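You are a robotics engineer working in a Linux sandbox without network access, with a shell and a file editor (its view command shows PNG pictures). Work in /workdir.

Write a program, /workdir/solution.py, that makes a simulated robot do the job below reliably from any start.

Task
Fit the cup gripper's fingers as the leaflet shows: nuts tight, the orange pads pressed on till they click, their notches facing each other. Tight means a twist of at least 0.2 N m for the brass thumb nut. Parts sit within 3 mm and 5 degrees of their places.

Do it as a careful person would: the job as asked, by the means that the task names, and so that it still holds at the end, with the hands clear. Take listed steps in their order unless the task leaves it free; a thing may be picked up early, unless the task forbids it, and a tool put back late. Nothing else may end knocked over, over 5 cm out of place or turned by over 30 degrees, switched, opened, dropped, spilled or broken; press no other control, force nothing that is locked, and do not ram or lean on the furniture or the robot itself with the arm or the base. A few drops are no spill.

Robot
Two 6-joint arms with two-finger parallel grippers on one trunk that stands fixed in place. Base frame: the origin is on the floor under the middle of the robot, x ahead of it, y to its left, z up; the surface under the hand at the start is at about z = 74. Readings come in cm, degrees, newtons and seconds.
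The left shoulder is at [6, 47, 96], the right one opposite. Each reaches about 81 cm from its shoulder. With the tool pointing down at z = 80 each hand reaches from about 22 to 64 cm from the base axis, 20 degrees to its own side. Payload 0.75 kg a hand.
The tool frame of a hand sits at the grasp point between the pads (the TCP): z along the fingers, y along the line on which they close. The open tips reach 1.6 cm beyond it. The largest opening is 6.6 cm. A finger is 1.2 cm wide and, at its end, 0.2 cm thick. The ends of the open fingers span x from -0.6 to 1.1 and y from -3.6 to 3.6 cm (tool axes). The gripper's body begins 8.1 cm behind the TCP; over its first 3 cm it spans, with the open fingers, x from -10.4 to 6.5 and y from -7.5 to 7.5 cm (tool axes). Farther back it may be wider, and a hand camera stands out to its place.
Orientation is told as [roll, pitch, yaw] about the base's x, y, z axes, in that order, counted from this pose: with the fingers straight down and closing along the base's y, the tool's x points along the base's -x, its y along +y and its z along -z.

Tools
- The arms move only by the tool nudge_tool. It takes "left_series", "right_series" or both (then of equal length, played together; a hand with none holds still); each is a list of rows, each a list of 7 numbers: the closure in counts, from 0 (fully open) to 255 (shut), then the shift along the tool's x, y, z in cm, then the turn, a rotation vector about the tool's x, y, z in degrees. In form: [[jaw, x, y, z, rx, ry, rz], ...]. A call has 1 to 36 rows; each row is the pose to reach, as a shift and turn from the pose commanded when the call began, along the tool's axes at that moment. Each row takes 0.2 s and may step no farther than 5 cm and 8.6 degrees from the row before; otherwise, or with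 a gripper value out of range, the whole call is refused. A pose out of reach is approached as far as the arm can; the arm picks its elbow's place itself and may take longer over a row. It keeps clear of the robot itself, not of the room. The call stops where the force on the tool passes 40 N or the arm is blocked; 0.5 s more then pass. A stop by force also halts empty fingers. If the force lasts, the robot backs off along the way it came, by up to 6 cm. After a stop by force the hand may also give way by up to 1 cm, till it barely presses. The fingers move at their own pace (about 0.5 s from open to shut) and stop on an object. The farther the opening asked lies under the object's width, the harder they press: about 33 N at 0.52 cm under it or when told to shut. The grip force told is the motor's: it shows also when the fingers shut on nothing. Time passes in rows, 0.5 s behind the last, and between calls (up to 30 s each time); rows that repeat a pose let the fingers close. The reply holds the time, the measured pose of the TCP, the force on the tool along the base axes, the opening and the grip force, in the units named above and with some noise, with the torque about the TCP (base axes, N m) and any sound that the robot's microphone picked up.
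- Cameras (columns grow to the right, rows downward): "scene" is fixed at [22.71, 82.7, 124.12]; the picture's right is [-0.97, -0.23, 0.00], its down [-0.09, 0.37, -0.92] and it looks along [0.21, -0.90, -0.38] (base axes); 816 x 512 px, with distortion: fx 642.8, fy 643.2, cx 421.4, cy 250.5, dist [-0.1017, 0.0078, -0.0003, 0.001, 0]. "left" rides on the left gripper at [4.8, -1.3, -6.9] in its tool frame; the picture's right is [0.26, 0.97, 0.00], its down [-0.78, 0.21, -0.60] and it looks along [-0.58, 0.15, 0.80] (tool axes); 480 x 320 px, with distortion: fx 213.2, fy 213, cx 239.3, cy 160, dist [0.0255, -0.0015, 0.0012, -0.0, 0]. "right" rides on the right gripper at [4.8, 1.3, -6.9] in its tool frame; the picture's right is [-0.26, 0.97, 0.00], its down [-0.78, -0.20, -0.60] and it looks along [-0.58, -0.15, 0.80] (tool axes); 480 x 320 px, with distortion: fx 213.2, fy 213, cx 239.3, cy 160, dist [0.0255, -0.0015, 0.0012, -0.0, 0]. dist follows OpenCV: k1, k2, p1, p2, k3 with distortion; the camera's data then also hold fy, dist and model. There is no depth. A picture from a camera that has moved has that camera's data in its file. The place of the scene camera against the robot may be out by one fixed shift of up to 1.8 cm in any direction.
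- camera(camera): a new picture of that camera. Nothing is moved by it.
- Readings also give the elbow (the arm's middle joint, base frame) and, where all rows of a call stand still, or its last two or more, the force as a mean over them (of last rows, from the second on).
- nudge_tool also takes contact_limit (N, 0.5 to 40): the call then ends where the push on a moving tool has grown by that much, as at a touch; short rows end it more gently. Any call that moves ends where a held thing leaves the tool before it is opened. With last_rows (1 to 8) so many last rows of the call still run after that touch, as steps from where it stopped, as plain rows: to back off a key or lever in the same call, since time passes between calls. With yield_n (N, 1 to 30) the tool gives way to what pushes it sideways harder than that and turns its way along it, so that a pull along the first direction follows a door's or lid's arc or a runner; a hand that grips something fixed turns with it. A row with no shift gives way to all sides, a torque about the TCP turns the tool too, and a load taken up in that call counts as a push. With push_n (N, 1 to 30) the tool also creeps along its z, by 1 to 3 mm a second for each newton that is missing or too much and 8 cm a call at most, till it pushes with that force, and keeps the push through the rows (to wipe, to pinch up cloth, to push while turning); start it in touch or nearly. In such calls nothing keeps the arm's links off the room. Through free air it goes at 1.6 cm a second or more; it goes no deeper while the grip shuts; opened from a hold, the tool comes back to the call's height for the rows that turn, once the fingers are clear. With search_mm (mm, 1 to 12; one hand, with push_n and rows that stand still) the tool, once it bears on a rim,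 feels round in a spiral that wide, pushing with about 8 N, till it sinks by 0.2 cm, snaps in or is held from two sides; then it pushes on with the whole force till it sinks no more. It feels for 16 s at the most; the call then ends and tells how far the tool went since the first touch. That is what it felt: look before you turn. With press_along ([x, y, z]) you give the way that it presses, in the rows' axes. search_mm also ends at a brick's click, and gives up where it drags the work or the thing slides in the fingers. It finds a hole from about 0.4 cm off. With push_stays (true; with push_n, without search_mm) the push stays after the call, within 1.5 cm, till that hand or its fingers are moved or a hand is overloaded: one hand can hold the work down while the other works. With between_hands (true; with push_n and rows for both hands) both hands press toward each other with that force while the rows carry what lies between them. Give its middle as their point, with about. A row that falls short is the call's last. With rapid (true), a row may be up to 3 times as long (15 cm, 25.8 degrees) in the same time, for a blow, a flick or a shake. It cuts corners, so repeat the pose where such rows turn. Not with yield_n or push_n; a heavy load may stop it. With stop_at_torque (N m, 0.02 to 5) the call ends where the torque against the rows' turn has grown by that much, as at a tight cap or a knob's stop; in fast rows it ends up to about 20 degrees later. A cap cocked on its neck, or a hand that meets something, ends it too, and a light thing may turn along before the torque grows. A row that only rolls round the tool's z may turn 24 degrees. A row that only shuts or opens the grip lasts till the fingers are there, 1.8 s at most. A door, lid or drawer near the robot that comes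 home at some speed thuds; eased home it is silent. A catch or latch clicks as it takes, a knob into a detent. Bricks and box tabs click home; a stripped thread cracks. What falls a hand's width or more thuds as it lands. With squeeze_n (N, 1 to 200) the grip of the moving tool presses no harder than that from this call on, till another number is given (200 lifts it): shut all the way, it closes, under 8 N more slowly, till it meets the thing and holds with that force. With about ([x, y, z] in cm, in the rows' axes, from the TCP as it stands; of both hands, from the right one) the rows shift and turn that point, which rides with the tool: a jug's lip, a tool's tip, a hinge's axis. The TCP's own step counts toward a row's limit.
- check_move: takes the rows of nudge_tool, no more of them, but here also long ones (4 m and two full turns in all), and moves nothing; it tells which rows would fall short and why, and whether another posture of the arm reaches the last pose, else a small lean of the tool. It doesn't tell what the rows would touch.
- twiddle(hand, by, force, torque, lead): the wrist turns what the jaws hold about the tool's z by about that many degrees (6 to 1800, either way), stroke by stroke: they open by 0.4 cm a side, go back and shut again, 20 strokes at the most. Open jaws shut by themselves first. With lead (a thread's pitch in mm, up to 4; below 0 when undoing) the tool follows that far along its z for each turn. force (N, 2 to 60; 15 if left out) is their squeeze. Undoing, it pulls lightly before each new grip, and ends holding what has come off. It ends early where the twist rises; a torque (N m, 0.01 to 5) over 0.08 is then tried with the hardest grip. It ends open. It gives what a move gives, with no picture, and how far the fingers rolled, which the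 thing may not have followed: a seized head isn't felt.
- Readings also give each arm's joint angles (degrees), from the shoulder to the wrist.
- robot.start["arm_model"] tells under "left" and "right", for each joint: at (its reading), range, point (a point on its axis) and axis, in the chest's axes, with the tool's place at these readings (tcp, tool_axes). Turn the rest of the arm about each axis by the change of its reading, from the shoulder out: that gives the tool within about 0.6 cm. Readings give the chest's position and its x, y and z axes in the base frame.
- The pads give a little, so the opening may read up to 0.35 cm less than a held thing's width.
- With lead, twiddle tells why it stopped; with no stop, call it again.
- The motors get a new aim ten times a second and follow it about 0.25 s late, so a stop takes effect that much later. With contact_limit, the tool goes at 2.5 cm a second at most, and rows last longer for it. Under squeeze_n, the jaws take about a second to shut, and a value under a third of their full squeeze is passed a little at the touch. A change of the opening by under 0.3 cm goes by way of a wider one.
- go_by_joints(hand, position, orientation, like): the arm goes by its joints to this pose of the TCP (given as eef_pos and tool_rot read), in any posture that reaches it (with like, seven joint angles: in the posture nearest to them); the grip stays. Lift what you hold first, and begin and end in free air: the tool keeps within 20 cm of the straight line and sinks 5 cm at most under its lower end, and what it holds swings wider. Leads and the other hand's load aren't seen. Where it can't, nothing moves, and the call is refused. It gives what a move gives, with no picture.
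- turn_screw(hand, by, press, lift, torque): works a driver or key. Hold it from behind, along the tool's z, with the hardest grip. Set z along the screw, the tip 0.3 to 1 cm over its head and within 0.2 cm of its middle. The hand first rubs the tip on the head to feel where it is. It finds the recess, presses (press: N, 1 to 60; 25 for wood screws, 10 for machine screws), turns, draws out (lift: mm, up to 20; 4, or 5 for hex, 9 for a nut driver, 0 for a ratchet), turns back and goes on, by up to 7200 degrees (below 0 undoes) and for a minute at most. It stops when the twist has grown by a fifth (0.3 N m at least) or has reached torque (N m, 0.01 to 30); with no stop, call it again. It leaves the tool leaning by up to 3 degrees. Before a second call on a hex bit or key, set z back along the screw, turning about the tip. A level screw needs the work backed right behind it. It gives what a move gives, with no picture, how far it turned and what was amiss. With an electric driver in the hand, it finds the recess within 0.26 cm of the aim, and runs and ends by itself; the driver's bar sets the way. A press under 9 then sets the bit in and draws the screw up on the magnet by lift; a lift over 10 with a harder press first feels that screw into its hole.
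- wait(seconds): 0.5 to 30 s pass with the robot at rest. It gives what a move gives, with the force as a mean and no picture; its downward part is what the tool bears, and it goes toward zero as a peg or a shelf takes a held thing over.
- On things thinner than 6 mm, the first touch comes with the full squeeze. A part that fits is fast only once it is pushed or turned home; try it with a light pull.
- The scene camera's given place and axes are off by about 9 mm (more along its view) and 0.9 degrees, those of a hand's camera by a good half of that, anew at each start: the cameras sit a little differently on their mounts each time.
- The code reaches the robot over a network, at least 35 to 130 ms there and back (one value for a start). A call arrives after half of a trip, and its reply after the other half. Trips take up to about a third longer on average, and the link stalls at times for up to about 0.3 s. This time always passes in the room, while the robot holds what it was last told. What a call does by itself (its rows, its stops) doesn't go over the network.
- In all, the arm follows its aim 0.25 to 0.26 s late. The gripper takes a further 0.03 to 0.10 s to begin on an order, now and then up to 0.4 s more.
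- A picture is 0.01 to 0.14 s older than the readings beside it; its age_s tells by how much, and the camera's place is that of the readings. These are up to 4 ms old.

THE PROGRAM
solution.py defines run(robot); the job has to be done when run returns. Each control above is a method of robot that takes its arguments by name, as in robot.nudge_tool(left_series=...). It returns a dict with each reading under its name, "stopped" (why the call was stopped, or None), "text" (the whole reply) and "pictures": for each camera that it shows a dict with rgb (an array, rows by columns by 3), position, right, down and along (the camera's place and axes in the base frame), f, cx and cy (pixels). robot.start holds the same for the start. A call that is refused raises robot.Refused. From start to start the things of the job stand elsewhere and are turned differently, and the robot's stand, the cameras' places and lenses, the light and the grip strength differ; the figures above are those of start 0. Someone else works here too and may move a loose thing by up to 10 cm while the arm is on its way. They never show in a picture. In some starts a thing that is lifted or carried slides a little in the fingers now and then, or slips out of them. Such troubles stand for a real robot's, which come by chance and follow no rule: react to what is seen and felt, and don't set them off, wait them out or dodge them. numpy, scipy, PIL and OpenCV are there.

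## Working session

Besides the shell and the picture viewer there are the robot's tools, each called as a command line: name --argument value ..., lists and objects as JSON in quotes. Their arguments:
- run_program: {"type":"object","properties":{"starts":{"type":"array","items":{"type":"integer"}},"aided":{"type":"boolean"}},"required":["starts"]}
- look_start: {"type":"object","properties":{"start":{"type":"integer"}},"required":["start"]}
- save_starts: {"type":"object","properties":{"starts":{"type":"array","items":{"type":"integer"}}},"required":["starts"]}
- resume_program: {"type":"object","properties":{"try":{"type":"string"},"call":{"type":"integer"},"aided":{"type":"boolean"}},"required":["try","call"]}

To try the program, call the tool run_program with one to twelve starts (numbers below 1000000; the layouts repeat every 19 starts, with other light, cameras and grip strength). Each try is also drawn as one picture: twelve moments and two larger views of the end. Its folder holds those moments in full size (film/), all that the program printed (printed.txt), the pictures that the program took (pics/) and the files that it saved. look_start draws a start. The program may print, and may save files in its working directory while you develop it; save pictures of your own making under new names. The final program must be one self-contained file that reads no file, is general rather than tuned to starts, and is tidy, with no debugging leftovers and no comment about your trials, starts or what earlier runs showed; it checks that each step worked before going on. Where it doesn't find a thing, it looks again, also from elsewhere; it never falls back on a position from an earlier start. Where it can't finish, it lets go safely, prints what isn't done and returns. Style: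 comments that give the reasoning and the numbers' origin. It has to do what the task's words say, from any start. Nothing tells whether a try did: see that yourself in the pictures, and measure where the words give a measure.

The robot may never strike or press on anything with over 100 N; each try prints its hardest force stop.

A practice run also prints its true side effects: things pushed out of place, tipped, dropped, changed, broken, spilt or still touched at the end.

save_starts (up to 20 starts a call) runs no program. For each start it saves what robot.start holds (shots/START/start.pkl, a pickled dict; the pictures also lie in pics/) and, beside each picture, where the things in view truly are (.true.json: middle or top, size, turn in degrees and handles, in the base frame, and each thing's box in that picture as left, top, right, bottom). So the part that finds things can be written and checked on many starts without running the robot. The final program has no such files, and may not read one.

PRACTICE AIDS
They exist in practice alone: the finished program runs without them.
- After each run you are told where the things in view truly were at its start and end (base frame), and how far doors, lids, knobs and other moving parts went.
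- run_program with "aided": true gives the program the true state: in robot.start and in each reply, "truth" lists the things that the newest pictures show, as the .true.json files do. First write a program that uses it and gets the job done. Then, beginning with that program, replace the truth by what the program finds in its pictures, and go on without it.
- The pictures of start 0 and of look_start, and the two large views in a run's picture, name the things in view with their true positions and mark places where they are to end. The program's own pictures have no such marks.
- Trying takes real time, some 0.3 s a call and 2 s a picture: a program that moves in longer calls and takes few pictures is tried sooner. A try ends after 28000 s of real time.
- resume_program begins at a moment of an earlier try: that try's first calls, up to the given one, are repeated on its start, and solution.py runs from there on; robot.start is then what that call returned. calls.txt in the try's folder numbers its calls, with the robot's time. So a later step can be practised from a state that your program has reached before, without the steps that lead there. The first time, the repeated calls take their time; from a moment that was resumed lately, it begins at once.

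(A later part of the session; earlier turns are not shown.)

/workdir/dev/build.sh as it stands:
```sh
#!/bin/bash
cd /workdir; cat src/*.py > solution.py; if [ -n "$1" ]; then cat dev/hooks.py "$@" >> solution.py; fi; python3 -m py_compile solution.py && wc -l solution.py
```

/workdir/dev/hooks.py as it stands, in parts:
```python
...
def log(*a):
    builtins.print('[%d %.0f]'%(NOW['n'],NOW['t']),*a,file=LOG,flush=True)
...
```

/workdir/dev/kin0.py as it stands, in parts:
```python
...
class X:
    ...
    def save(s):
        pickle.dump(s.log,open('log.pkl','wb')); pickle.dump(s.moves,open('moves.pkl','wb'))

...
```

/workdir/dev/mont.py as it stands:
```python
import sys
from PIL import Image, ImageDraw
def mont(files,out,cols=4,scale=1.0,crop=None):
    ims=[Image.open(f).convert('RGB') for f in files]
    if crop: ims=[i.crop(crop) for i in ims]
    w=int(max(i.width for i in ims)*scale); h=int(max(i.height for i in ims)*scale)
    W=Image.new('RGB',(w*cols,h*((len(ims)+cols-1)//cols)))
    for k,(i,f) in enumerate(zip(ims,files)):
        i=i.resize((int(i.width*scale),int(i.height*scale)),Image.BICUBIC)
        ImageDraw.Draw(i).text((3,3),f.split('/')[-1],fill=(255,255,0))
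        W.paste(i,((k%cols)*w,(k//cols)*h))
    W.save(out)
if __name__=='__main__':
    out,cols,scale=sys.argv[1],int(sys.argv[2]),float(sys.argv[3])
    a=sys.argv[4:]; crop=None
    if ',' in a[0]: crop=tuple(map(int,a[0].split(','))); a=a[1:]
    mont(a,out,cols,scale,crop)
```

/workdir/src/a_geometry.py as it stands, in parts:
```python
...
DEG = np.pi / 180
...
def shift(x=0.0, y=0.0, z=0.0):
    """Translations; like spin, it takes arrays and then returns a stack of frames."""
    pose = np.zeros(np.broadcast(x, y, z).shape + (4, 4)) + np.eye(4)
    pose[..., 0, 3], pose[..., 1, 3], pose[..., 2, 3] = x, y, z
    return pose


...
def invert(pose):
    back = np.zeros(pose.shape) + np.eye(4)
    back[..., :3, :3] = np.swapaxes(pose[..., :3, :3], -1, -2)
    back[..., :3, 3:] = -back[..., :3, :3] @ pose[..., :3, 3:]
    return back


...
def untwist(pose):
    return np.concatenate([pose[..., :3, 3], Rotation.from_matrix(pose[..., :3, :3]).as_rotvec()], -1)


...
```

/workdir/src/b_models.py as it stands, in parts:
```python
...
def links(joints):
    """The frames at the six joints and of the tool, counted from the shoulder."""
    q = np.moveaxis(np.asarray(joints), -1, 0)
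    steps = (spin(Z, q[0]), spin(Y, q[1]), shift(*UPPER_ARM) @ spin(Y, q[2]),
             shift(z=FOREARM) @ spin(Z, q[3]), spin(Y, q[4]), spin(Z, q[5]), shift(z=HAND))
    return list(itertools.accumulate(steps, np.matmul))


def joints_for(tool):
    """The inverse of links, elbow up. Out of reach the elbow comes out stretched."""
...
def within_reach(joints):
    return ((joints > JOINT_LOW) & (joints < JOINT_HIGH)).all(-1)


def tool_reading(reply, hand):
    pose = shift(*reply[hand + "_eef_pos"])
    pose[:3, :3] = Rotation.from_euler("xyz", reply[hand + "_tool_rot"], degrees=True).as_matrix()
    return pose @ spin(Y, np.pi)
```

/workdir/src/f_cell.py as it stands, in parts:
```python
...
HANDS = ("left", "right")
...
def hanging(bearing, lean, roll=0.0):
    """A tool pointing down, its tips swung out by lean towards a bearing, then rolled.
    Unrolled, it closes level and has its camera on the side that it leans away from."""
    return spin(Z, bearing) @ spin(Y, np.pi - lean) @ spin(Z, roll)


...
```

```bash
cd /workdir && for f in runs/017_start*/log.txt; do tail -n1 $f; done; cd runs/017_start13; python3 ../../dev/mont.py /tmp/p.png 3 1.2 300,200,700,640 fit_037_left.jpg fit_043_left.jpg fit_045_left.jpg fit_047_left.jpg fit_051_left.jpg fit_087_left.jpg; ls pics | head -30
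```

```text
[482 868] real 904 s cpu 186 s
[143 351] real 629 s cpu 323 s
[695 1426] real 1549 s cpu 536 s
[1669 3705] real 3007 s cpu 239 s
000_left.json
000_left.png
000_right.json
000_right.png
000_scene.json
000_scene.png
004_left.json
004_left.png
007_left.json
007_left.png
009_left.json
009_left.png
011_left.json
011_left.png
014_left.json
014_left.png
016_left.json
016_left.png
018_left.json
018_left.png
021_left.json
021_left.png
025_right.json
025_right.png
027_right.json
027_right.png
030_right.json
030_right.png
032_right.json
032_right.png
```

View /tmp/p.png

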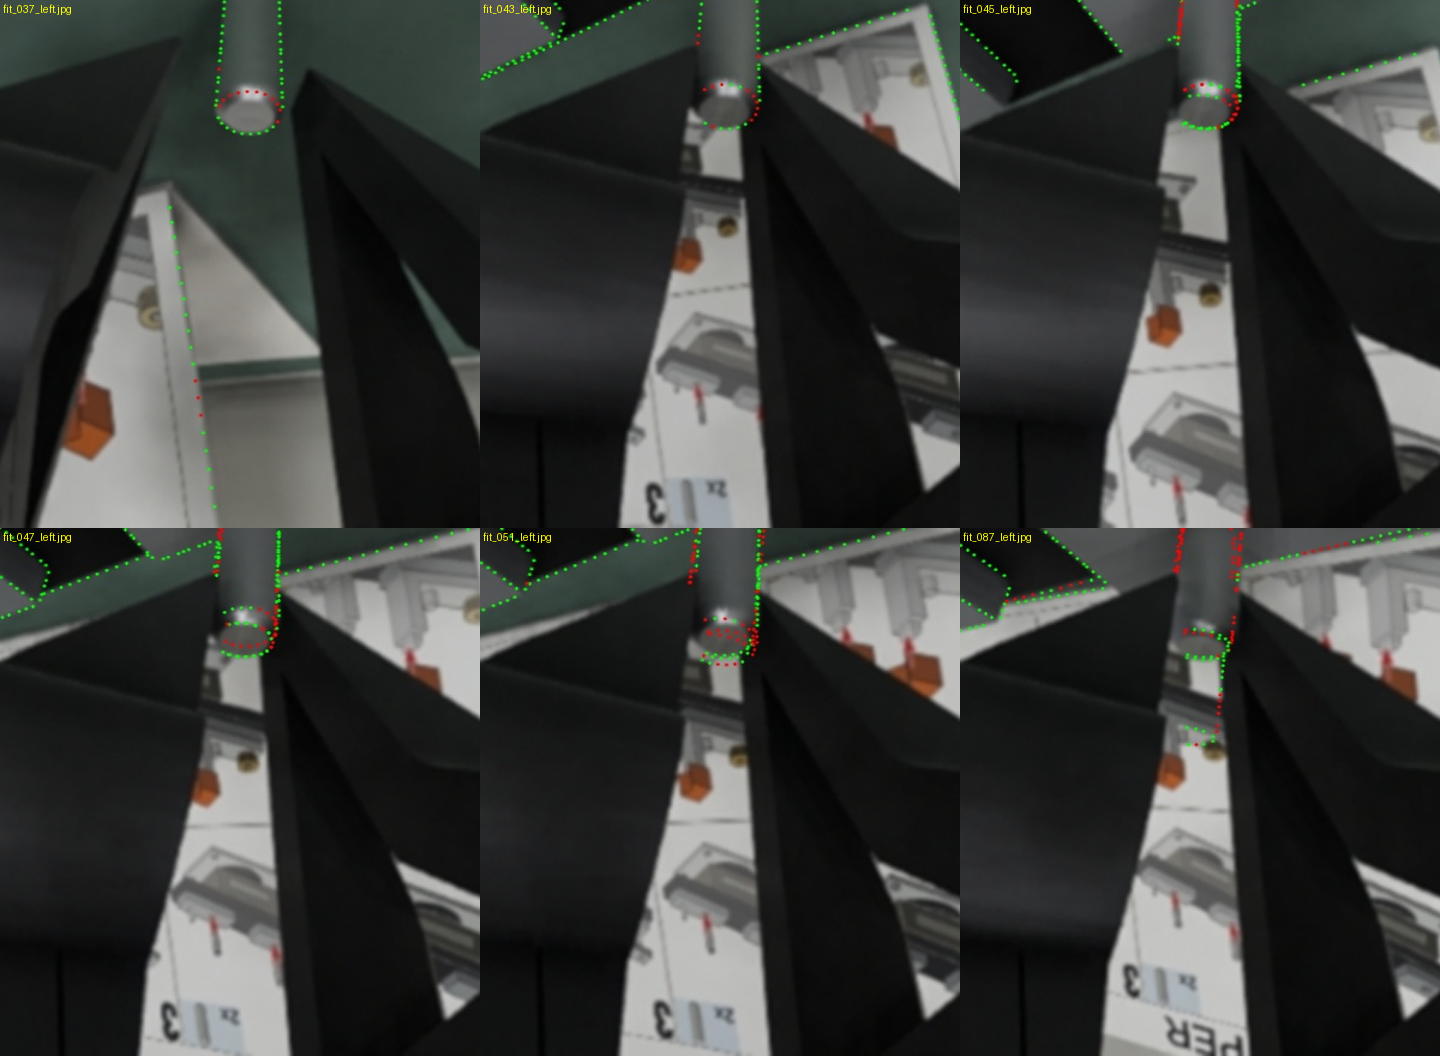

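```bash
cd /workdir/runs/017_start13; python3 ../../dev/mont.py /tmp/p.png 6 5 225,40,285,170 pics/037_left.png pics/041_left.png pics/043_left.png pics/045_left.png pics/051_left.png pics/087_left.png;  python3 ../../dev/mont.py /tmp/q.png 6 2.5 450,80,570,340 fit_037_left.jpg fit_041_left.jpg fit_043_left.jpg fit_045_left.jpg fit_051_left.jpg fit_087_left.jpg; python3 -c "
from PIL import Image
a=Image.open('/tmp/p.png');b=Image.open('/tmp/q.png');w=Image.new('RGB',(a.width,a.height+b.height));w.paste(a);w.paste(b,(0,a.height));w.save('/tmp/p.png')"
```

```text
Traceback (most recent call last):
  File "/workdir/runs/017_start13/../../dev/mont.py", line 17, in <module>
    mont(a,out,cols,scale,crop)
    ~~~~^^^^^^^^^^^^^^^^^^^^^^^
  File "/workdir/runs/017_start13/../../dev/mont.py", line 4, in mont
    ims=[Image.open(f).convert('RGB') for f in files]
         ~~~~~~~~~~^^^
FileNotFoundError: [Errno 2] No such file or directory: 'pics/037_left.png'
```

View /tmp/p.png

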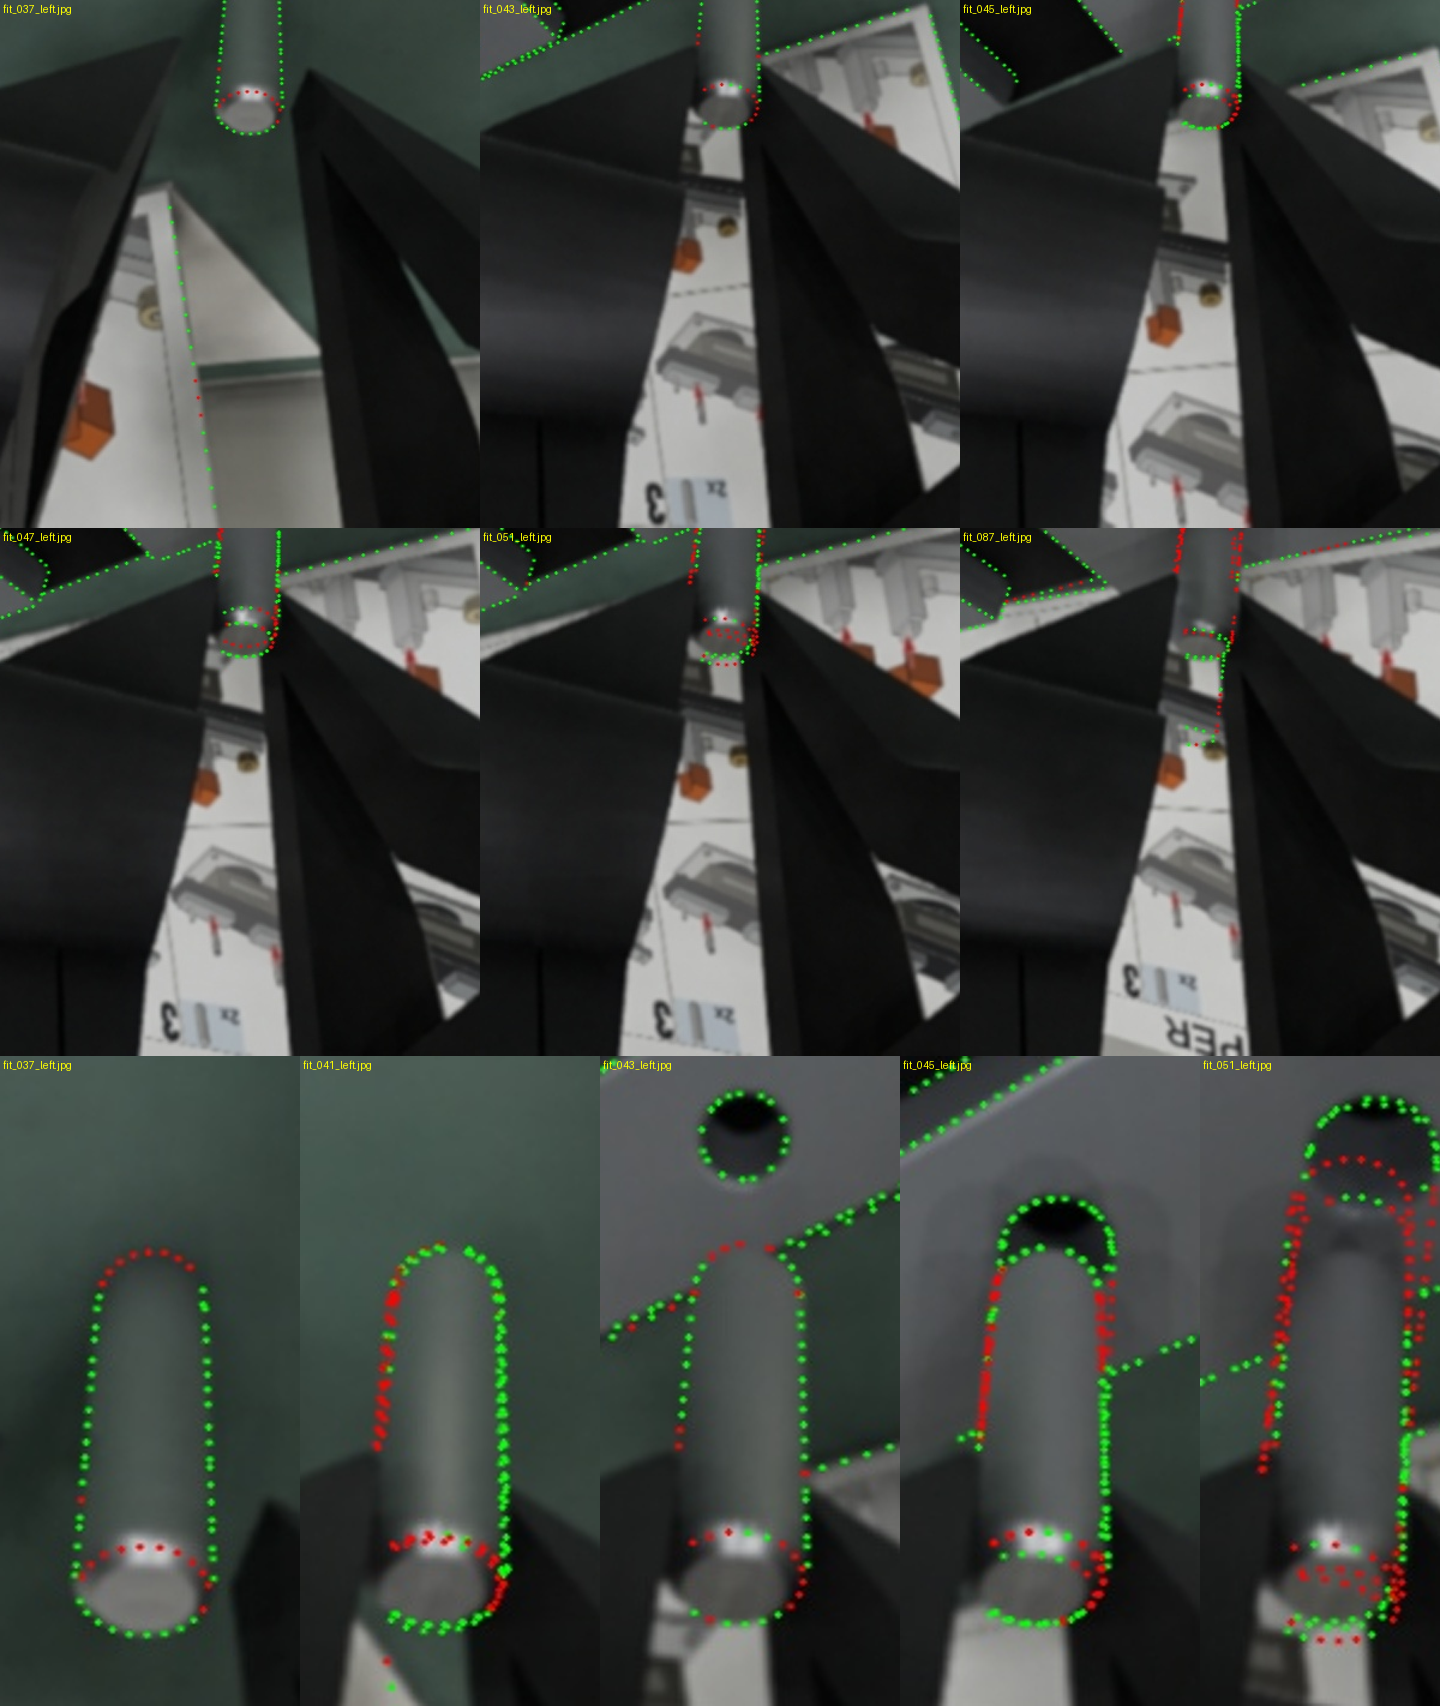

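```bash
cd /workdir && grep -E "^\[[0-9]+ [0-9]+\] (=|!!)" runs/017_start17/log.txt | grep -v "advance\|!! at" | cut -c1-200 | head -40; echo; grep -B12 -m1 "grip on the finger missed" runs/017_start3/log.txt | cut -c1-200
```

```text
[30 54] = pick left dowel  [43.79 28.35 76.2 ] [0. 0. 0.] TRUE [44.4, 28.2, 76.2] 72.0 0 cost 0.7 pinch [0.  0.  3.6] 1.2 lean 15 skew 0 station None
[37 95] = confirm True dowel  [43.84 28.31 76.2 ] [-0.1 -0.   0. ] TRUE [44.4, 28.2, 76.2] 72.0 0
[47 108] = insert dowel [44.77 -0.76 82.4 ]
[97 195] = inserted dowel  [44.7  -0.69 83.76] [ -0.2   0.5 135.1] TRUE [44.7, -0.4, 84.6] 58.0 90 [ 0.18 -0.84  0.56]
[97 195] = pick right dowel  [38.18  6.44 76.19] [-0.  0. -0.] TRUE [38.7, 6.1, 76.2] 154.0 0 cost 1.2 pinch [0.  0.  3.6] 1.2 lean 22 skew 0 station None
[110 229] = insert dowel [ 44.83 -13.2   82.4 ]
[154 301] !! Trying again, since the dowel doesn't go on
[155 302] = set_down dowel
[163 315] = set dowel  [ 33.07 -22.24  76.2 ] [ -0.1   0.  -75. ] TRUE [33.5, -22.3, 76.2] 50.0 0
[163 315] = pick right dowel  [ 33.07 -22.24  76.2 ] [ -0.1   0.  -75. ] TRUE [33.5, -22.3, 76.2] 50.0 0 cost 0.1 pinch [0.  0.  3.6] 1.2 lean 8 skew 0 station None
[174 332] = insert dowel [ 44.85 -13.18  82.4 ]
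[188 347] = inserted dowel  [ 44.87 -13.22  84.6 ] [  -0.2   -0.2 -135. ] TRUE [45.3, -13.2, 84.6] 21.0 0 [0.07 0.   0.31]
[188 347] = pick left finger  [26.36 15.15 78.  ] [   0.2    0.  -169.2] TRUE [26.9, 15.1, 78.0] -169.0 0 cost 1.3 pinch [0.8  0.   0.95] 3.2 lean 15 skew 0 station None
[202 367] !! Trying again, since the grip on the finger missed
[205 370] = pick left finger  [26.36 15.18 77.99] [   0.3    0.1 -169. ] TRUE [26.9, 15.1, 78.0] -169.0 0 cost 1.7 pinch [0.8  0.   0.95] 3.2 lean 15 skew 0 station None
[217 383] !! Trying again, since the grip on the finger missed
[220 386] = pick left finger  [26.36 15.19 77.99] [   0.3    0.2 -169. ] TRUE [26.9, 15.1, 78.0] -169.0 0 cost 1.4 pinch [0.8  0.   0.95] 3.2 lean 15 skew 0 station None
[232 396] !! Trying again, since the grip on the finger missed
[235 400] = pick left finger  [26.37 15.17 78.  ] [   0.3    0.2 -169. ] TRUE [26.9, 15.1, 78.0] -169.0 0 cost 1.5 pinch [-4.17  0.    5.3 ] 3.2 lean 30 skew 0 station None
[250 413] = insert finger [44.82  0.81 83.95]
[279 470] = confirm False finger  [44.83  0.81 87.95] [ 0.  0. 90.] TRUE [44.6, -0.2, 89.4] 90.0 19
[279 470] !! Trying again, since the finger is not where it was
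[279 470] = find finger
[300 510] = confirm False finger  [43.21 -9.5  87.95] [  0.    0.  -96.4]
[309 538] = confirm False finger  [44.17  0.24 87.95] [ 0.   0.  94.1] TRUE [44.6, -0.2, 89.4] 90.0 19
[339 623] = confirm False finger  [45.06 -0.13 87.95] [ 0.   0.  75.8] TRUE [44.6, -0.2, 89.4] 90.0 19
[345 656] = confirm False finger  [43.7  -8.85 87.95] [  0.    0.  -92.2]
[345 656] = found finger  [ 27.96 -11.66  77.97] [  0.1   0.3 113.6] TRUE [28.5, -11.7, 78.0] 114.0 0
[345 656] = pick right finger  [ 27.96 -11.66  77.97] [  0.1   0.3 113.6] TRUE [28.5, -11.7, 78.0] 114.0 0 cost 1.2 pinch [-4.17  0.    5.3 ] 1.4 lean 15 skew 0 station None
[356 697] = insert finger [44.81  0.83 83.95]
[414 834] !! Trying again, since the finger doesn't go on
[415 836] = set_down finger
[423 846] = set finger  [23.56  7.93 78.01] [  0.2  -0.1 150.5] TRUE [24.1, 7.8, 78.0] 150.0 0
[423 846] = find finger
[449 898] = confirm False finger  [43.22 -5.71 87.95] [ 0.   0.  90.1] TRUE [43.8, -5.7, 87.9] 90.0 21
[479 977] = confirm False finger  [43.18 -5.71 87.95] [ 0.  0. 90.] TRUE [43.8, -5.7, 87.9] 90.0 21
[479 977] = found finger  [23.52  7.96 78.  ] [  0.2   0.3 149.1] TRUE [24.1, 7.8, 78.0] 150.0 0
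[479 977] = pick right finger  [23.52  7.96 78.  ] [  0.2   0.3 149.1] TRUE [24.1, 7.8, 78.0] 150.0 0 cost 1.2 pinch [-4.17  0.    5.3 ] 3.2 lean 15 skew 0 station None
[491 1028] = insert finger [44.8   0.81 83.95]
[512 1056] !! Trying again, since the finger doesn't sit right

[93 190]    nudge r 22  [27.09, -20.33, 85.41] F [0.7, 0.4, 2.0] M [-0.08, -0.03, 0.01] w 2.38
[94 190]   pic r bo:23/1.00/2.8/0.4 FI:138/0.97/2.6/2.5
[95 191]    nudge r 2  [27.02, -20.38, 85.29] F [-0.6, -1.4, 0.6] M [0.01, -0.03, 0.05] w 4.47
[96 193]    nudge r 4  [29.1, -19.96, 82.46] F [-1.5, -3.2, 2.0] M [-0.06, -0.06, 0.02] w 4.47
[97 193]   pic r bo:8/1.00/0.9/0.0 FI:167/0.95/0.7/1.3
[98 194]    nudge r 5  [29.15, -19.9, 82.41] F [-0.8, -1.9, 1.2] M [-0.07, -0.01, -0.04] w 4.47 right hand out of reach, approached as far as the arm can: row 1 (row 1: the arm would meet the robot's 
[99 194]   pic r FI:169/0.97/0.3/1.1
[100 195]    nudge r 5  [29.2, -19.86, 82.44] F [-1.7, -1.4, 2.4] M [-0.04, -0.03, -0.03] w 4.47 right hand out of reach, approached as far as the arm can: row 4 (row 4: the arm would meet the robot's
[101 195]   pic r bo:11/1.00/0.4/0.1 FI:168/0.95/0.3/0.6
[102 197]    nudge r 5  [29.14, -19.79, 82.54] F [-0.5, -1.5, 1.4] M [-0.07, -0.04, -0.06] w 4.47 right hand out of reach, approached as far as the arm can: row 4 (row 4: the arm would meet the robot'
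[103 197]   pic r bo:11/1.00/0.4/0.2 FI:167/0.99/0.3/0.9
[104 198]    nudge r 2  [29.25, -19.7, 82.52] F [-0.5, 0.0, 1.4] M [-0.04, 0.01, 0.13] w 0.0
[104 198] !! Trying again, since the grip on the finger missed
```

```bash
cd /workdir && grep -h "out of reach" runs/017_start*/log.txt | cut -c1-420 | head -20; echo; awk '/^\[47 /,/^\[98 /' runs/017_start17/log.txt | cut -c1-170 | grep -v " nudge l 2 \| nudge l 1 " | head -60
```

```text
[196 363]    nudge l 5  [24.58, 14.01, 76.87] F [-0.9, 3.3, 1.9] M [0.05, 0.0, 0.0] w 4.47 left hand out of reach, approached as far as the arm can: row 4 (row 4: the arm would meet the robot's body; short by 0.6 cm and 0.0 degrees)
[198 364]    nudge l 2  [24.59, 13.99, 76.87] F [-1.2, 2.2, 1.0] M [0.01, 0.04, -0.01] w 4.47 left hand out of reach, approached as far as the arm can: row 2 (row 2: the arm would meet the robot's body; short by 0.6 cm and 0.0 degrees)
[200 366]    nudge l 2  [24.64, 13.91, 76.92] F [-0.9, 3.8, 1.8] M [0.05, 0.0, -0.04] w 4.47 left hand out of reach, approached as far as the arm can: row 2 (row 2: the arm would meet the robot's body; short by 0.5 cm and 0.0 degrees)
[211 377]    nudge l 5  [24.54, 14.02, 77.17] F [-0.4, -1.9, 1.5] M [0.09, 0.02, 0.02] w 4.5 left hand out of reach, approached as far as the arm can: row 4 (row 4: the arm would meet the robot's body; short by 0.8 cm and 1.0 degrees)
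[213 378]    nudge l 3  [24.46, 14.07, 77.12] F [-0.2, -0.8, 1.2] M [0.02, -0.01, 0.02] w 4.5 left hand out of reach, approached as far as the arm can: row 3 (row 3: the arm would meet the robot's body; short by 0.7 cm and 0.0 degrees)
[215 379]    nudge l 3  [24.5, 14.19, 77.05] F [-0.7, -1.5, 1.5] M [0.03, 0.02, 0.08] w 4.5 left hand out of reach, approached as far as the arm can: row 3 (row 3: the arm would meet the robot's body; short by 0.7 cm and 0.0 degrees)
[226 392]    nudge l 5  [24.59, 14.06, 77.03] F [-1.7, 3.5, 1.4] M [0.06, 0.01, -0.03] w 4.51 left hand out of reach, approached as far as the arm can: row 4 (row 4: the arm would meet the robot's body; short by 0.6 cm and 0.0 degrees)
[228 393]    nudge l 2  [24.66, 14.07, 76.93] F [-2.1, 3.6, 2.4] M [0.07, 0.02, -0.04] w 4.51 left hand out of reach, approached as far as the arm can: row 2 (row 2: the arm would meet the robot's body; short by 0.5 cm and 0.0 degrees)
[230 394]    nudge l 2  [24.68, 14.05, 76.93] F [-1.8, 2.5, 1.5] M [0.02, 0.03, -0.02] w 4.51 left hand out of reach, approached as far as the arm can: row 2 (row 2: the arm would meet the robot's body; short by 0.6 cm and 0.0 degrees)
[324 575]    nudge r 13  [19.03, -42.97, 92.72] F [2.5, -0.3, 2.4] M [0.01, 0.04, -0.13] w 6.57 right hand out of reach, approached as far as the arm can: row 13 (row 13: the arm would meet the robot's body; short by 0.7 cm and 2.0 degrees)
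[98 194]    nudge r 5  [29.15, -19.9, 82.41] F [-0.8, -1.9, 1.2] M [-0.07, -0.01, -0.04] w 4.47 right hand out of reach, approached as far as the arm can: row 1 (row 1: the arm would meet the robot's body; short by 0.5 cm and 0.0 degrees)
[100 195]    nudge r 5  [29.2, -19.86, 82.44] F [-1.7, -1.4, 2.4] M [-0.04, -0.03, -0.03] w 4.47 right hand out of reach, approached as far as the arm can: row 4 (row 4: the arm would meet the robot's body; short by 0.8 cm and 0.0 degrees)
[102 197]    nudge r 5  [29.14, -19.79, 82.54] F [-0.5, -1.5, 1.4] M [-0.07, -0.04, -0.06] w 4.47 right hand out of reach, approached as far as the arm can: row 4 (row 4: the arm would meet the robot's body; short by 0.8 cm and 0.0 degrees)
[113 209]    nudge r 6  [29.0, -19.97, 82.42] F [-0.9, -2.4, 2.4] M [-0.04, -0.03, -0.01] w 4.53 right hand out of reach, approached as far as the arm can: row 2 (row 2: the arm would meet the robot's body; short by 0.5 cm and 0.0 degrees)
[115 211]    nudge r 5  [28.97, -19.81, 82.59] F [-0.7, -1.1, 1.7] M [-0.05, -0.01, -0.04] w 4.53 right hand out of reach, approached as far as the arm can: row 4 (row 4: the arm would meet the robot's body; short by 1.0 cm and 0.0 degrees)
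[117 213]    nudge r 5  [29.01, -19.75, 82.54] F [-1.0, 0.2, 2.0] M [-0.07, -0.07, -0.05] w 4.53 right hand out of reach, approached as far as the arm can: row 4 (row 4: the arm would meet the robot's body; short by 0.8 cm and 0.0 degrees)

[47 108]   pic l DO:51/0.68/1.8/1.4
[47 108]     held dowel left [43.58 28.77 81.25] [  0.7   0.2 104.7] TRUE [44.2, 28.6, 81.2] 72.0 1
[47 108] = insert dowel [44.77 -0.76 82.4 ]
[48 111]    nudge l 14  [44.64, -0.95, 94.19] F [-2.1, 1.7, 0.5] M [0.03, 0.03, -0.08] w 1.08
[49 111]   pic l bo:430/0.86/1.0/1.2 DO:51/0.72/0.9/0.4
[49 111]     held dowel left [44.26 -0.23 91.73] [  0.1   0.9 135.2] TRUE [44.9, -0.4, 91.8] 102.0 1
[50 114]    nudge l 7  [45.13, -1.44, 89.42] F [-1.6, 1.1, 0.7] M [-0.02, -0.01, 0.06] w 1.08
[51 114]   pic l bo:415/0.80/0.8/1.3 DO:51/0.56/0.8/0.3 DO:49/0.69/8.1/1.0 DO:57/0.69/12.1/1.0
[51 114]     held dowel left [44.63 -0.64 86.92] [  3.6  -8.9 134.7] TRUE [45.4, -0.8, 87.0] 102.0 1
[53 116]   pic l bo:402/0.76/0.8/1.0 DO:57/0.42/0.8/0.2 DO:61/0.52/8.1/1.6 DO:60/0.53/12.0/0.8
[53 116]     held dowel left [44.84 -0.66 86.44] [  0.1  -0.5 135.2] TRUE [45.6, -0.8, 86.6] 102.0 9
[55 119]   pic l bo:407/0.76/0.3/1.4 DO:57/0.46/0.8/0.2 DO:60/0.39/8.0/1.4 DO:51/0.59/11.9/1.2
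[55 119]     held dowel left [44.88 -0.57 86.52] [ -0.1  -0.  135.4] TRUE [45.6, -0.7, 86.7] 102.0 9
[57 121]   pic l bo:405/0.75/0.3/0.9 DO:57/0.46/0.8/0.2 DO:61/0.60/8.0/1.7 DO:60/0.61/14.3/0.7
[57 121]     held dowel left [44.3  -0.49 86.76] [  0.2   0.1 135. ] TRUE [45.5, -0.8, 86.6] 102.0 9
[57 121]     slide from [0.53 2.16 0.25]
[58 124]    nudge l 3  [45.08, -1.57, 88.72] F [-2.4, 2.8, 4.2] M [0.07, 0.09, -0.02] w 1.08
[59 125]    nudge l 3  [45.15, -1.65, 88.73] F [-6.9, 7.3, 6.9] M [0.08, 0.11, -0.02] w 1.08
[60 131]    nudge l 25  [45.31, -1.69, 88.76] F [3.8, -5.7, 0.9] M [0.05, -0.02, 0.04] w 1.08
[61 136]    nudge l 25  [45.31, -1.86, 88.76] F [4.2, -6.1, 2.7] M [0.1, 0.03, 0.0] w 1.08
[61 136]     slid to [0.33 1.83 0.66]
[62 136]   pic l bo:387/0.76/0.6/1.4 pa:9/0.52/4.4/0.2 DO:60/0.36/0.8/0.4 DO:66/0.37/8.3/1.5 DO:66/0.57/12.2/1.2
[62 136]     held dowel left [44.7  -0.91 86.58] [  0.  -16.  134.8] TRUE [46.1, -1.3, 86.2] 101.0 10
[64 139]   pic l bo:374/0.74/0.4/1.6 DO:65/0.33/0.9/0.8 DO:52/0.51/8.0/2.6 DO:49/0.62/13.8/2.1
[64 139]     held dowel left [45.22 -1.13 85.81] [  1.1 -18.  134.7] TRUE [46.0, -1.3, 86.7] 101.0 9
[65 142]    nudge l 4  [43.75, -0.89, 90.49] F [4.3, -5.9, -2.6] M [0.06, 0.01, 0.02] w 1.08
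[66 142]   pic l bo:307/0.78/1.2/0.8 DO:54/0.29/0.9/1.2 DO:15/0.69/7.2/9.6 DO:67/0.24/11.9/0.3
[66 142]     held dowel left [44.71 -0.66 87.16] [  0.2  -0.1 135.2] TRUE [45.3, -0.7, 88.1] 99.0 27
[68 145]   pic l bo:306/0.78/0.4/1.5 DO:56/0.36/1.0/1.2 DO:34/0.58/7.2/3.2 DO:59/0.31/13.8/1.0
[68 145]     held dowel left [45.48 -1.2  88.24] [  0.    0.9 134.9] TRUE [45.4, -0.8, 88.0] 99.0 27
[69 148]    nudge l 3  [43.13, -0.45, 88.94] F [0.9, -0.2, 1.7] M [0.09, 0.04, 0.03] w 1.08
[70 148]   pic l bo:415/0.79/0.6/0.9 DO:35/0.59/1.0/1.1 DO:44/0.49/7.1/1.3 DO:43/0.67/11.7/1.8
[70 148]     held dowel left [45.01 -0.71 86.61] [ -0.5   1.2 134.9] TRUE [44.8, -0.2, 86.5] 99.0 27
[72 150]   pic l bo:434/0.78/0.4/1.5 DO:36/0.67/0.8/0.5
[72 150]     held dowel left [44.66 -0.59 86.47] [ -0.5   0.7 134.9] TRUE [44.5, -0.1, 86.4] 99.0 25
[72 150]     slide from [0.17 1.87 0.82]
[73 152]    nudge l 3  [43.13, -0.55, 88.2] F [0.9, -0.3, 2.1] M [0.08, -0.01, 0.01] w 1.08
[74 153]    nudge l 3  [43.18, -0.57, 88.03] F [-2.1, 1.9, 7.5] M [0.21, 0.1, 0.03] w 1.08
[75 158]    nudge l 25  [43.22, -0.62, 88.05] F [3.3, -4.5, 0.3] M [0.07, 0.03, 0.05] w 1.08
[76 164]    nudge l 25  [43.11, -0.56, 87.98] F [1.5, -2.6, 1.2] M [0.15, 0.1, 0.0] w 1.08
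[76 164]     slid to [0.1  1.08 0.32]
[77 164]   pic l bo:466/0.76/0.6/1.0 DO:23/0.49/0.7/1.0 DO:27/0.55/6.7/2.6 DO:29/0.74/9.8/2.2
[77 164]     held dowel left [44.27 -0.33 86.71] [  2.7   0.4 135.1] TRUE [44.7, -0.3, 85.6] 98.0 27
[79 165]   pic l bo:459/0.77/0.4/1.0 DO:26/0.74/1.3/0.3
[79 165]     held dowel left [44.24 -0.26 86.89] [  3.1  -0.1 135.5] TRUE [44.6, -0.3, 85.8] 99.0 27
[81 167]   pic l bo:426/0.78/0.6/1.6 DO:26/0.53/1.1/0.4 DO:55/0.70/9.1/2.2
[81 167]     held dowel left [44.27 -0.47 86.5 ] [  0.2  -0.3 135.2] TRUE [45.2, -0.7, 86.1] 98.0 27
[83 169]   pic l bo:393/0.80/0.5/0.9 DO:51/0.38/0.8/0.6 DO:59/0.42/7.9/1.3 DO:59/0.33/11.0/1.9
[83 169]     held dowel left [44.52 -0.79 86.75] [ -0.1  -0.2 134.7] TRUE [45.4, -1.0, 86.4] 97.0 28
[85 171]   pic l bo:391/0.77/0.4/1.4 DO:52/0.38/0.8/0.3 DO:37/0.60/8.0/2.3 DO:41/0.26/13.7/3.7
[85 171]     held dowel left [45.06 -0.98 85.59] [ -0.1   0.6 135. ] TRUE [45.6, -1.0, 86.3] 97.0 28
[87 173]   pic l bo:370/0.78/0.5/0.3 DO:51/0.36/1.3/0.4 DO:43/0.43/7.5/0.8 DO:66/0.36/12.3/0.9
[87 173]     held dowel left [44.73 -0.56 86.37] [  0.1  -0.8 134.8] TRUE [45.3, -0.6, 87.1] 98.0 27
[87 173]     slide from [0.23 1.77 0.84]
[88 176]    nudge l 3  [43.91, -0.91, 88.78] F [0.0, -1.2, 1.7] M [0.05, 0.01, -0.01] w 1.08
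[89 177]    nudge l 3  [43.97, -1.03, 88.5] F [0.6, -0.1, 3.5] M [0.09, -0.01, 0.03] w 1.08
[90 178]    nudge l 3  [44.0, -1.07, 88.48] F [-0.1, 2.1, 5.3] M [0.1, 0.02, 0.01] w 1.08
[91 184]    nudge l 25  [44.06, -1.16, 88.47] F [2.8, -4.7, 0.3] M [-0.09, -0.05, 0.01] w 1.08
[92 190]    nudge l 25  [44.01, -1.18, 88.47] F [3.1, -5.8, 1.3] M [0.04, -0.01, 0.02] w 1.08
[92 190]     slid to [0.45 0.89 0.93]
```

```bash
cd /workdir && cat > dev/x5.py <<'EOF'
def _run(robot):
    rnd=np.random.default_rng(0); out=[]; n=0
    while n<260:
        hand=HANDS[n%2]; sh=shift(6,47 if hand=='left' else -47,96); sg=1 if hand=='left' else -1
        T=shift(rnd.uniform(34,42),sg*rnd.uniform(-15,45),rnd.uniform(75,92))@hanging(rnd.uniform(-np.pi,np.pi),rnd.uniform(0,65)*DEG,rnd.uniform(-np.pi,np.pi))
        Ts=shift(-np.arange(30.))@T; ok=within_reach(joints_for(invert(sh)@Ts)); k=ok.argmin() if not ok.all() else 30
        if k<14: continue
        Ts=Ts[:k]; q0=joints_for(invert(sh)@tool_reading(robot.start,hand)); q1=joints_for(invert(sh)@Ts[0])
        Ts=np.vstack([sh@links(np.linspace(q0,q1,7)[1:-1])[-1],Ts])
        rows=untwist(invert(tool_reading(robot.start,hand))@Ts)
        try: o=robot.r.check_move(**{hand+'_series':[[0,*np.r_[r[:3],r[3:]/DEG].tolist()] for r in rows]})
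        except robot.Refused as e: log('refused',e); n+=1; continue
        out.append((hand,Ts,o['text'])); n+=1
    pickle.dump(out,open('probe.pkl','wb'))
EOF
dev/build.sh dev/x5.py; awk '/= tighten/{c++} c==2' runs/017_start3/log.txt | cut -c1-200 | head -48; grep -E "= stroke|= tighten|= inserted nut" runs/017_start3/log.txt runs/017_start10/log.txt | cut -c1-200
```

```text
1849 solution.py
[408 800] = tighten nut  [50.3   9.03 86.06] [ -0.   -0.7 -30.1] TRUE [50.3, 9.0, 86.0] -80.0 0
[408 800] = stroke left lean 23 150.0
[409 802]    nudge l 1  [48.79, 8.03, 92.0] F [6.9, -7.3, 0.5] M [0.03, 0.11, -0.02] w 4.04
[410 803]    nudge l 2  [48.82, 8.06, 92.03] F [4.7, -5.8, -0.8] M [0.05, 0.05, -0.06] w 4.04
[411 803]   pic l bo:70/1.00/0.7/1.2 do:28/0.26/0.9/0.1
[412 806]    nudge l 8  [50.36, 8.88, 87.46] F [0.1, -1.6, 1.3] M [0.04, 0.09, -0.02] w 4.04
[413 806]    nudge l 1  [50.33, 8.96, 87.26] F [0.6, -1.2, 1.7] M [0.01, 0.06, 0.04] w 4.04
[414 808]    nudge l 2  [50.29, 9.03, 87.22] F [-1.3, -0.5, 4.3] M [0.07, 0.12, 0.06] w 2.58
[415 814]    nudge l 19 {'rapid': False, 'stop_': 0.3} [50.3, 8.94, 87.15] F [-9.9, 5.6, -0.8] M [0.04, -0.06, 0.2] w 2.64
[416 815]    nudge l 1  [50.29, 8.94, 87.16] F [-5.7, 3.4, -1.8] M [-0.05, -0.16, 0.04] w 2.64
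[417 816]    nudge l 2  [50.27, 8.95, 87.17] F [-4.8, 3.7, -1.0] M [-0.01, -0.08, -0.04] w 3.93
[418 820]    nudge l 20 {'rapid': False} [50.4, 9.04, 87.16] F [-5.6, 8.7, -0.8] M [-0.04, 0.06, -0.06] w 3.93
[419 820]   pic l bo:99/0.88/1.3/0.6 do:40/0.16/1.5/0.4
[420 822]    nudge l 2  [50.41, 9.06, 87.17] F [-4.2, 5.3, 0.9] M [-0.14, 0.0, -0.14] w 2.59
[421 828]    nudge l 19 {'rapid': False, 'stop_': 0.3} [50.34, 9.13, 87.13] F [-8.7, 3.9, 0.2] M [0.03, -0.02, 0.18] w 2.65
[422 829]    nudge l 1  [50.34, 9.14, 87.14] F [-4.6, 2.8, -1.1] M [-0.11, -0.13, 0.06] w 2.59
[423 830]    nudge l 2  [50.29, 9.17, 87.15] F [-4.6, 3.0, -1.2] M [-0.05, -0.06, 0.01] w 3.92
[424 835]    nudge l 20 {'rapid': False} [50.48, 9.11, 87.15] F [-3.3, 3.8, 1.2] M [0.03, 0.1, -0.06] w 3.92
[425 835]   pic l bo:97/0.78/1.3/0.7 do:40/0.16/1.5/0.3
[426 836]    nudge l 2  [50.49, 9.14, 87.13] F [-3.4, 2.5, 1.8] M [-0.01, 0.08, -0.06] w 2.57
[427 842]    nudge l 19 {'rapid': False, 'stop_': 0.3} [50.3, 9.01, 87.14] F [-8.3, 4.1, -0.3] M [0.03, -0.03, 0.2] w 2.64
[428 843]    nudge l 1  [50.3, 9.01, 87.14] F [-0.8, 0.3, 0.0] M [-0.1, -0.1, 0.0] w 2.64
[429 845]    nudge l 2  [50.34, 8.99, 87.14] F [4.2, -2.2, 0.2] M [0.04, 0.02, -0.11] w 4.02
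[430 849]    nudge l 20 {'rapid': False} [50.32, 9.07, 87.29] F [-5.5, 6.4, -1.3] M [-0.01, 0.01, -0.09] w 4.02
[431 849]   pic l bo:98/0.90/1.3/1.2 do:40/0.18/1.4/0.2
[432 851]    nudge l 2  [50.32, 9.05, 87.29] F [-4.9, 5.9, -0.2] M [-0.1, -0.06, -0.1] w 2.58
[433 857]    nudge l 19 {'rapid': False, 'stop_': 0.3} [50.25, 8.88, 87.24] F [-8.7, 3.9, 0.3] M [0.01, -0.01, 0.18] w 2.62
[434 858]    nudge l 1  [50.25, 8.89, 87.25] F [-7.3, 5.6, -4.6] M [-0.16, -0.11, 0.03] w 2.6
[435 859]    nudge l 2  [50.32, 8.77, 87.28] F [3.2, -1.5, 0.6] M [0.09, 0.02, -0.09] w 3.91
[436 864]    nudge l 20 {'rapid': False} [50.35, 8.93, 87.22] F [-5.4, 6.7, -0.4] M [-0.02, -0.01, -0.04] w 3.91
[437 864]   pic l bo:100/0.79/1.3/0.5 do:41/0.16/1.4/0.2
[438 865]    nudge l 2  [50.29, 9.03, 87.26] F [-6.8, 9.1, 0.4] M [-0.04, -0.13, -0.17] w 2.59
[439 871]    nudge l 19 {'rapid': False, 'stop_': 0.3} [50.27, 8.92, 87.2] F [-9.4, 4.7, -0.4] M [0.04, -0.04, 0.22] w 2.68
[440 872]    nudge l 1  [50.26, 8.92, 87.2] F [2.7, -0.5, 0.1] M [-0.05, -0.1, -0.11] w 2.6
[441 873]    nudge l 2  [50.3, 8.9, 87.2] F [4.1, -2.4, 0.9] M [0.02, 0.04, -0.06] w 3.89
[442 878]    nudge l 20 {'rapid': False} [50.36, 9.04, 87.21] F [-5.4, 6.2, -0.2] M [-0.07, 0.01, -0.1] w 3.89
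[443 878]   pic l bo:97/0.90/1.3/1.8 do:42/0.17/1.5/0.4
[444 879]    nudge l 2  [50.35, 9.07, 87.22] F [-5.7, 7.0, 0.6] M [-0.15, -0.05, -0.18] w 2.6
[445 885]    nudge l 19 {'rapid': False, 'stop_': 0.3} [50.37, 9.16, 87.25] F [-8.0, 4.8, -0.4] M [0.05, 0.0, 0.24] w 2.64
[446 886]    nudge l 1  [50.37, 9.16, 87.25] F [-1.9, -0.7, -1.6] M [-0.1, -0.11, -0.13] w 2.61
[447 887]    nudge l 2  [50.36, 9.15, 87.32] F [-4.9, 3.6, -1.7] M [-0.05, -0.04, -0.04] w 4.03
[448 892]    nudge l 20 {'rapid': False} [50.48, 9.07, 87.26] F [-5.6, 6.7, 0.0] M [0.0, 0.03, -0.03] w 4.03
[449 892]   pic l bo:98/0.84/1.3/1.3 do:41/0.21/1.5/0.2
[450 894]    nudge l 2  [50.4, 9.07, 87.26] F [-2.2, 3.4, 2.8] M [0.07, 0.16, -0.06] w 2.59
[451 900]    nudge l 19 {'rapid': False, 'stop_': 0.3} [50.31, 8.97, 87.2] F [-8.3, 4.3, 0.9] M [0.03, -0.04, 0.2] w 2.63
[452 900]    nudge l 1  [50.31, 8.96, 87.18] F [7.7, -4.3, 3.1] M [0.19, 0.12, -0.13] w 2.62
[453 902]    nudge l 2  [50.24, 8.98, 87.19] F [-0.9, 1.8, -0.3] M [-0.04, -0.06, 0.0] w 4.05
[454 906]    nudge l 20 {'rapid': False} [50.37, 9.03, 87.21] F [-6.0, 7.0, -0.5] M [-0.03, 0.03, -0.06] w 4.05
runs/017_start3/log.txt:[216 359] = inserted nut  [50.34  9.04 86.76] [  0.1  -0.4 -30.1] TRUE [50.3, 9.0, 86.7] -60.0 0 [0.03 0.86 0.45]
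runs/017_start3/log.txt:[216 359] = tighten nut  [50.34  9.04 86.76] [  0.1  -0.4 -30.1] TRUE [50.3, 9.0, 86.7] -60.0 0
runs/017_start3/log.txt:[216 359] = stroke left lean 23 150.0
runs/017_start3/log.txt:[408 800] = tighten nut  [50.3   9.03 86.06] [ -0.   -0.7 -30.1] TRUE [50.3, 9.0, 86.0] -80.0 0
runs/017_start3/log.txt:[408 800] = stroke left lean 23 150.0
runs/017_start3/log.txt:[600 1258] = tighten nut  [50.31  9.05 86.05] [ -0.1  -0.9 -30.1] TRUE [50.3, 9.0, 86.0] -85.0 0
runs/017_start3/log.txt:[600 1258] = stroke left lean 23 150.0
runs/017_start3/log.txt:[793 1729] = tighten nut  [50.3   9.06 86.06] [ -0.2  -1.  -30.1] TRUE [50.3, 9.0, 86.0] -89.0 0
runs/017_start3/log.txt:[793 1729] = stroke left lean 23 150.0
runs/017_start3/log.txt:[985 2196] = tighten nut  [50.28  9.05 86.04] [ -0.3  -1.  -30.1] TRUE [50.3, 9.0, 86.0] -91.0 0
runs/017_start3/log.txt:[985 2196] = stroke left lean 23 150.0
runs/017_start3/log.txt:[1176 2670] = tighten nut  [50.27  9.07 86.05] [ -0.4  -1.  -30.1] TRUE [50.3, 9.0, 86.0] -92.0 0
runs/017_start3/log.txt:[1176 2670] = stroke left lean 23 150.0
runs/017_start3/log.txt:[1258 2871] = tightened nut  [50.25  9.06 86.06] [ -0.4  -1.  -30.1] TRUE [50.3, 9.0, 86.0] -92.0 0 0.16352127786664994
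runs/017_start3/log.txt:[1284 2907] = inserted nut  [ 50.3  -12.97  86.79] [-0.3  0.2 30.1] TRUE [50.3, -13.0, 86.7] 23.0 0 [0.04 0.89 0.34]
runs/017_start3/log.txt:[1284 2907] = tighten nut  [ 50.3  -12.97  86.79] [-0.3  0.2 30.1] TRUE [50.3, -13.0, 86.7] 23.0 0
runs/017_start3/log.txt:[1284 2907] = stroke right lean 0 307.5
runs/017_start3/log.txt:[1358 3038] = tighten nut  [ 50.32 -12.99  86.04] [-0.5 -0.3 30.1] TRUE [50.3, -13.0, 86.0] 6.0 0
runs/017_start3/log.txt:[1358 3038] = stroke right lean 0 307.5
runs/017_start3/log.txt:[1439 3227] = tighten nut  [ 50.33 -13.04  85.96] [-0.3 -0.  30.1] TRUE [50.3, -13.0, 86.0] 1.0 0
runs/017_start3/log.txt:[1439 3227] = stroke right lean 0 307.5
runs/017_start3/log.txt:[1570 3537] = tightened nut  [ 50.32 -13.02  85.94] [-0.1  0.1 30.1] TRUE [50.3, -13.0, 86.0] -3.0 0 0.041222336819529914
runs/017_start10/log.txt:[175 319] = inserted nut  [50.63  3.87 86.74] [  -0.3    0.2 -164.9] TRUE [50.3, 4.0, 86.7] -88.0 0 [0.01 0.84 0.31]
runs/017_start10/log.txt:[175 319] = tighten nut  [50.63  3.87 86.74] [  -0.3    0.2 -164.9] TRUE [50.3, 4.0, 86.7] -88.0 0
runs/017_start10/log.txt:[175 319] = stroke left lean 30 127.5
runs/017_start10/log.txt:[301 586] = tightened nut  [50.57  3.88 86.04] [   0.2   -0.1 -164.9] TRUE [50.3, 4.0, 86.0] -107.0 0 0.13595688165757736
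runs/017_start10/log.txt:[327 623] = inserted nut  [ 50.66 -18.13  86.77] [-0.1 -0.1 30.1] TRUE [50.3, -18.0, 86.7] -12.0 0 [0.01 0.87 0.12]
runs/017_start10/log.txt:[327 623] = tighten nut  [ 50.66 -18.13  86.77] [-0.1 -0.1 30.1] TRUE [50.3, -18.0, 86.7] -12.0 0
runs/017_start10/log.txt:[327 623] = stroke right lean 0 307.5
runs/017_start10/log.txt:[406 760] = tightened nut  [ 50.68 -18.09  86.  ] [-0.4  0.  30.1] TRUE [50.3, -18.0, 86.0] -87.0 0 0.09808730806385313
```

run_program --starts '[13]' --aided true

```text
start 13: the program ran to its end; ended at 28 s after 260 calls; force stops 0; side effects: none; picture: runs/018_start13/film.png
truly, at the start (base frame, cm): steel dowel middle [54.0, 15.4, 76.2], turned 136.0 degrees; gripper finger middle [40.6, -33.0, 78.0], turned 147.0 degrees; steel dowel middle [26.0, 7.0, 76.2], turned -50.0 degrees; gripper finger middle [34.8, 9.3, 78.0], turned -156.0 degrees; brass thumb nut middle [34.5, -20.9, 74.8], turned -19.0 degrees; finger pad middle [35.6, -13.1, 75.5], turned -124.0 degrees; brass thumb nut middle [24.4, 11.8, 74.8], turned 88.0 degrees; finger pad middle [30.6, 25.3, 75.5], turned 7.0 degrees; dowel block middle [41.8, 19.5, 75.1], turned -90.0 degrees; leaflet middle [67.7, -12.7, 87.3], turned -95.0 degrees
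truly, at the end (base frame, cm): steel dowel middle [54.0, 15.4, 76.2], turned 136.0 degrees; gripper finger middle [40.6, -33.0, 78.0], turned 147.0 degrees; steel dowel middle [26.0, 7.0, 76.2], turned -50.0 degrees; gripper finger middle [34.8, 9.3, 78.0], turned -156.0 degrees; brass thumb nut middle [34.5, -20.9, 74.8], turned -19.0 degrees; finger pad middle [35.6, -13.1, 75.5], turned -124.0 degrees; brass thumb nut middle [24.4, 11.8, 74.8], turned 88.0 degrees; finger pad middle [30.6, 25.3, 75.5], turned 7.0 degrees; dowel block middle [41.8, 19.5, 75.1], turned -90.0 degrees; leaflet middle [67.7, -12.7, 87.3], turned -95.0 degrees
```

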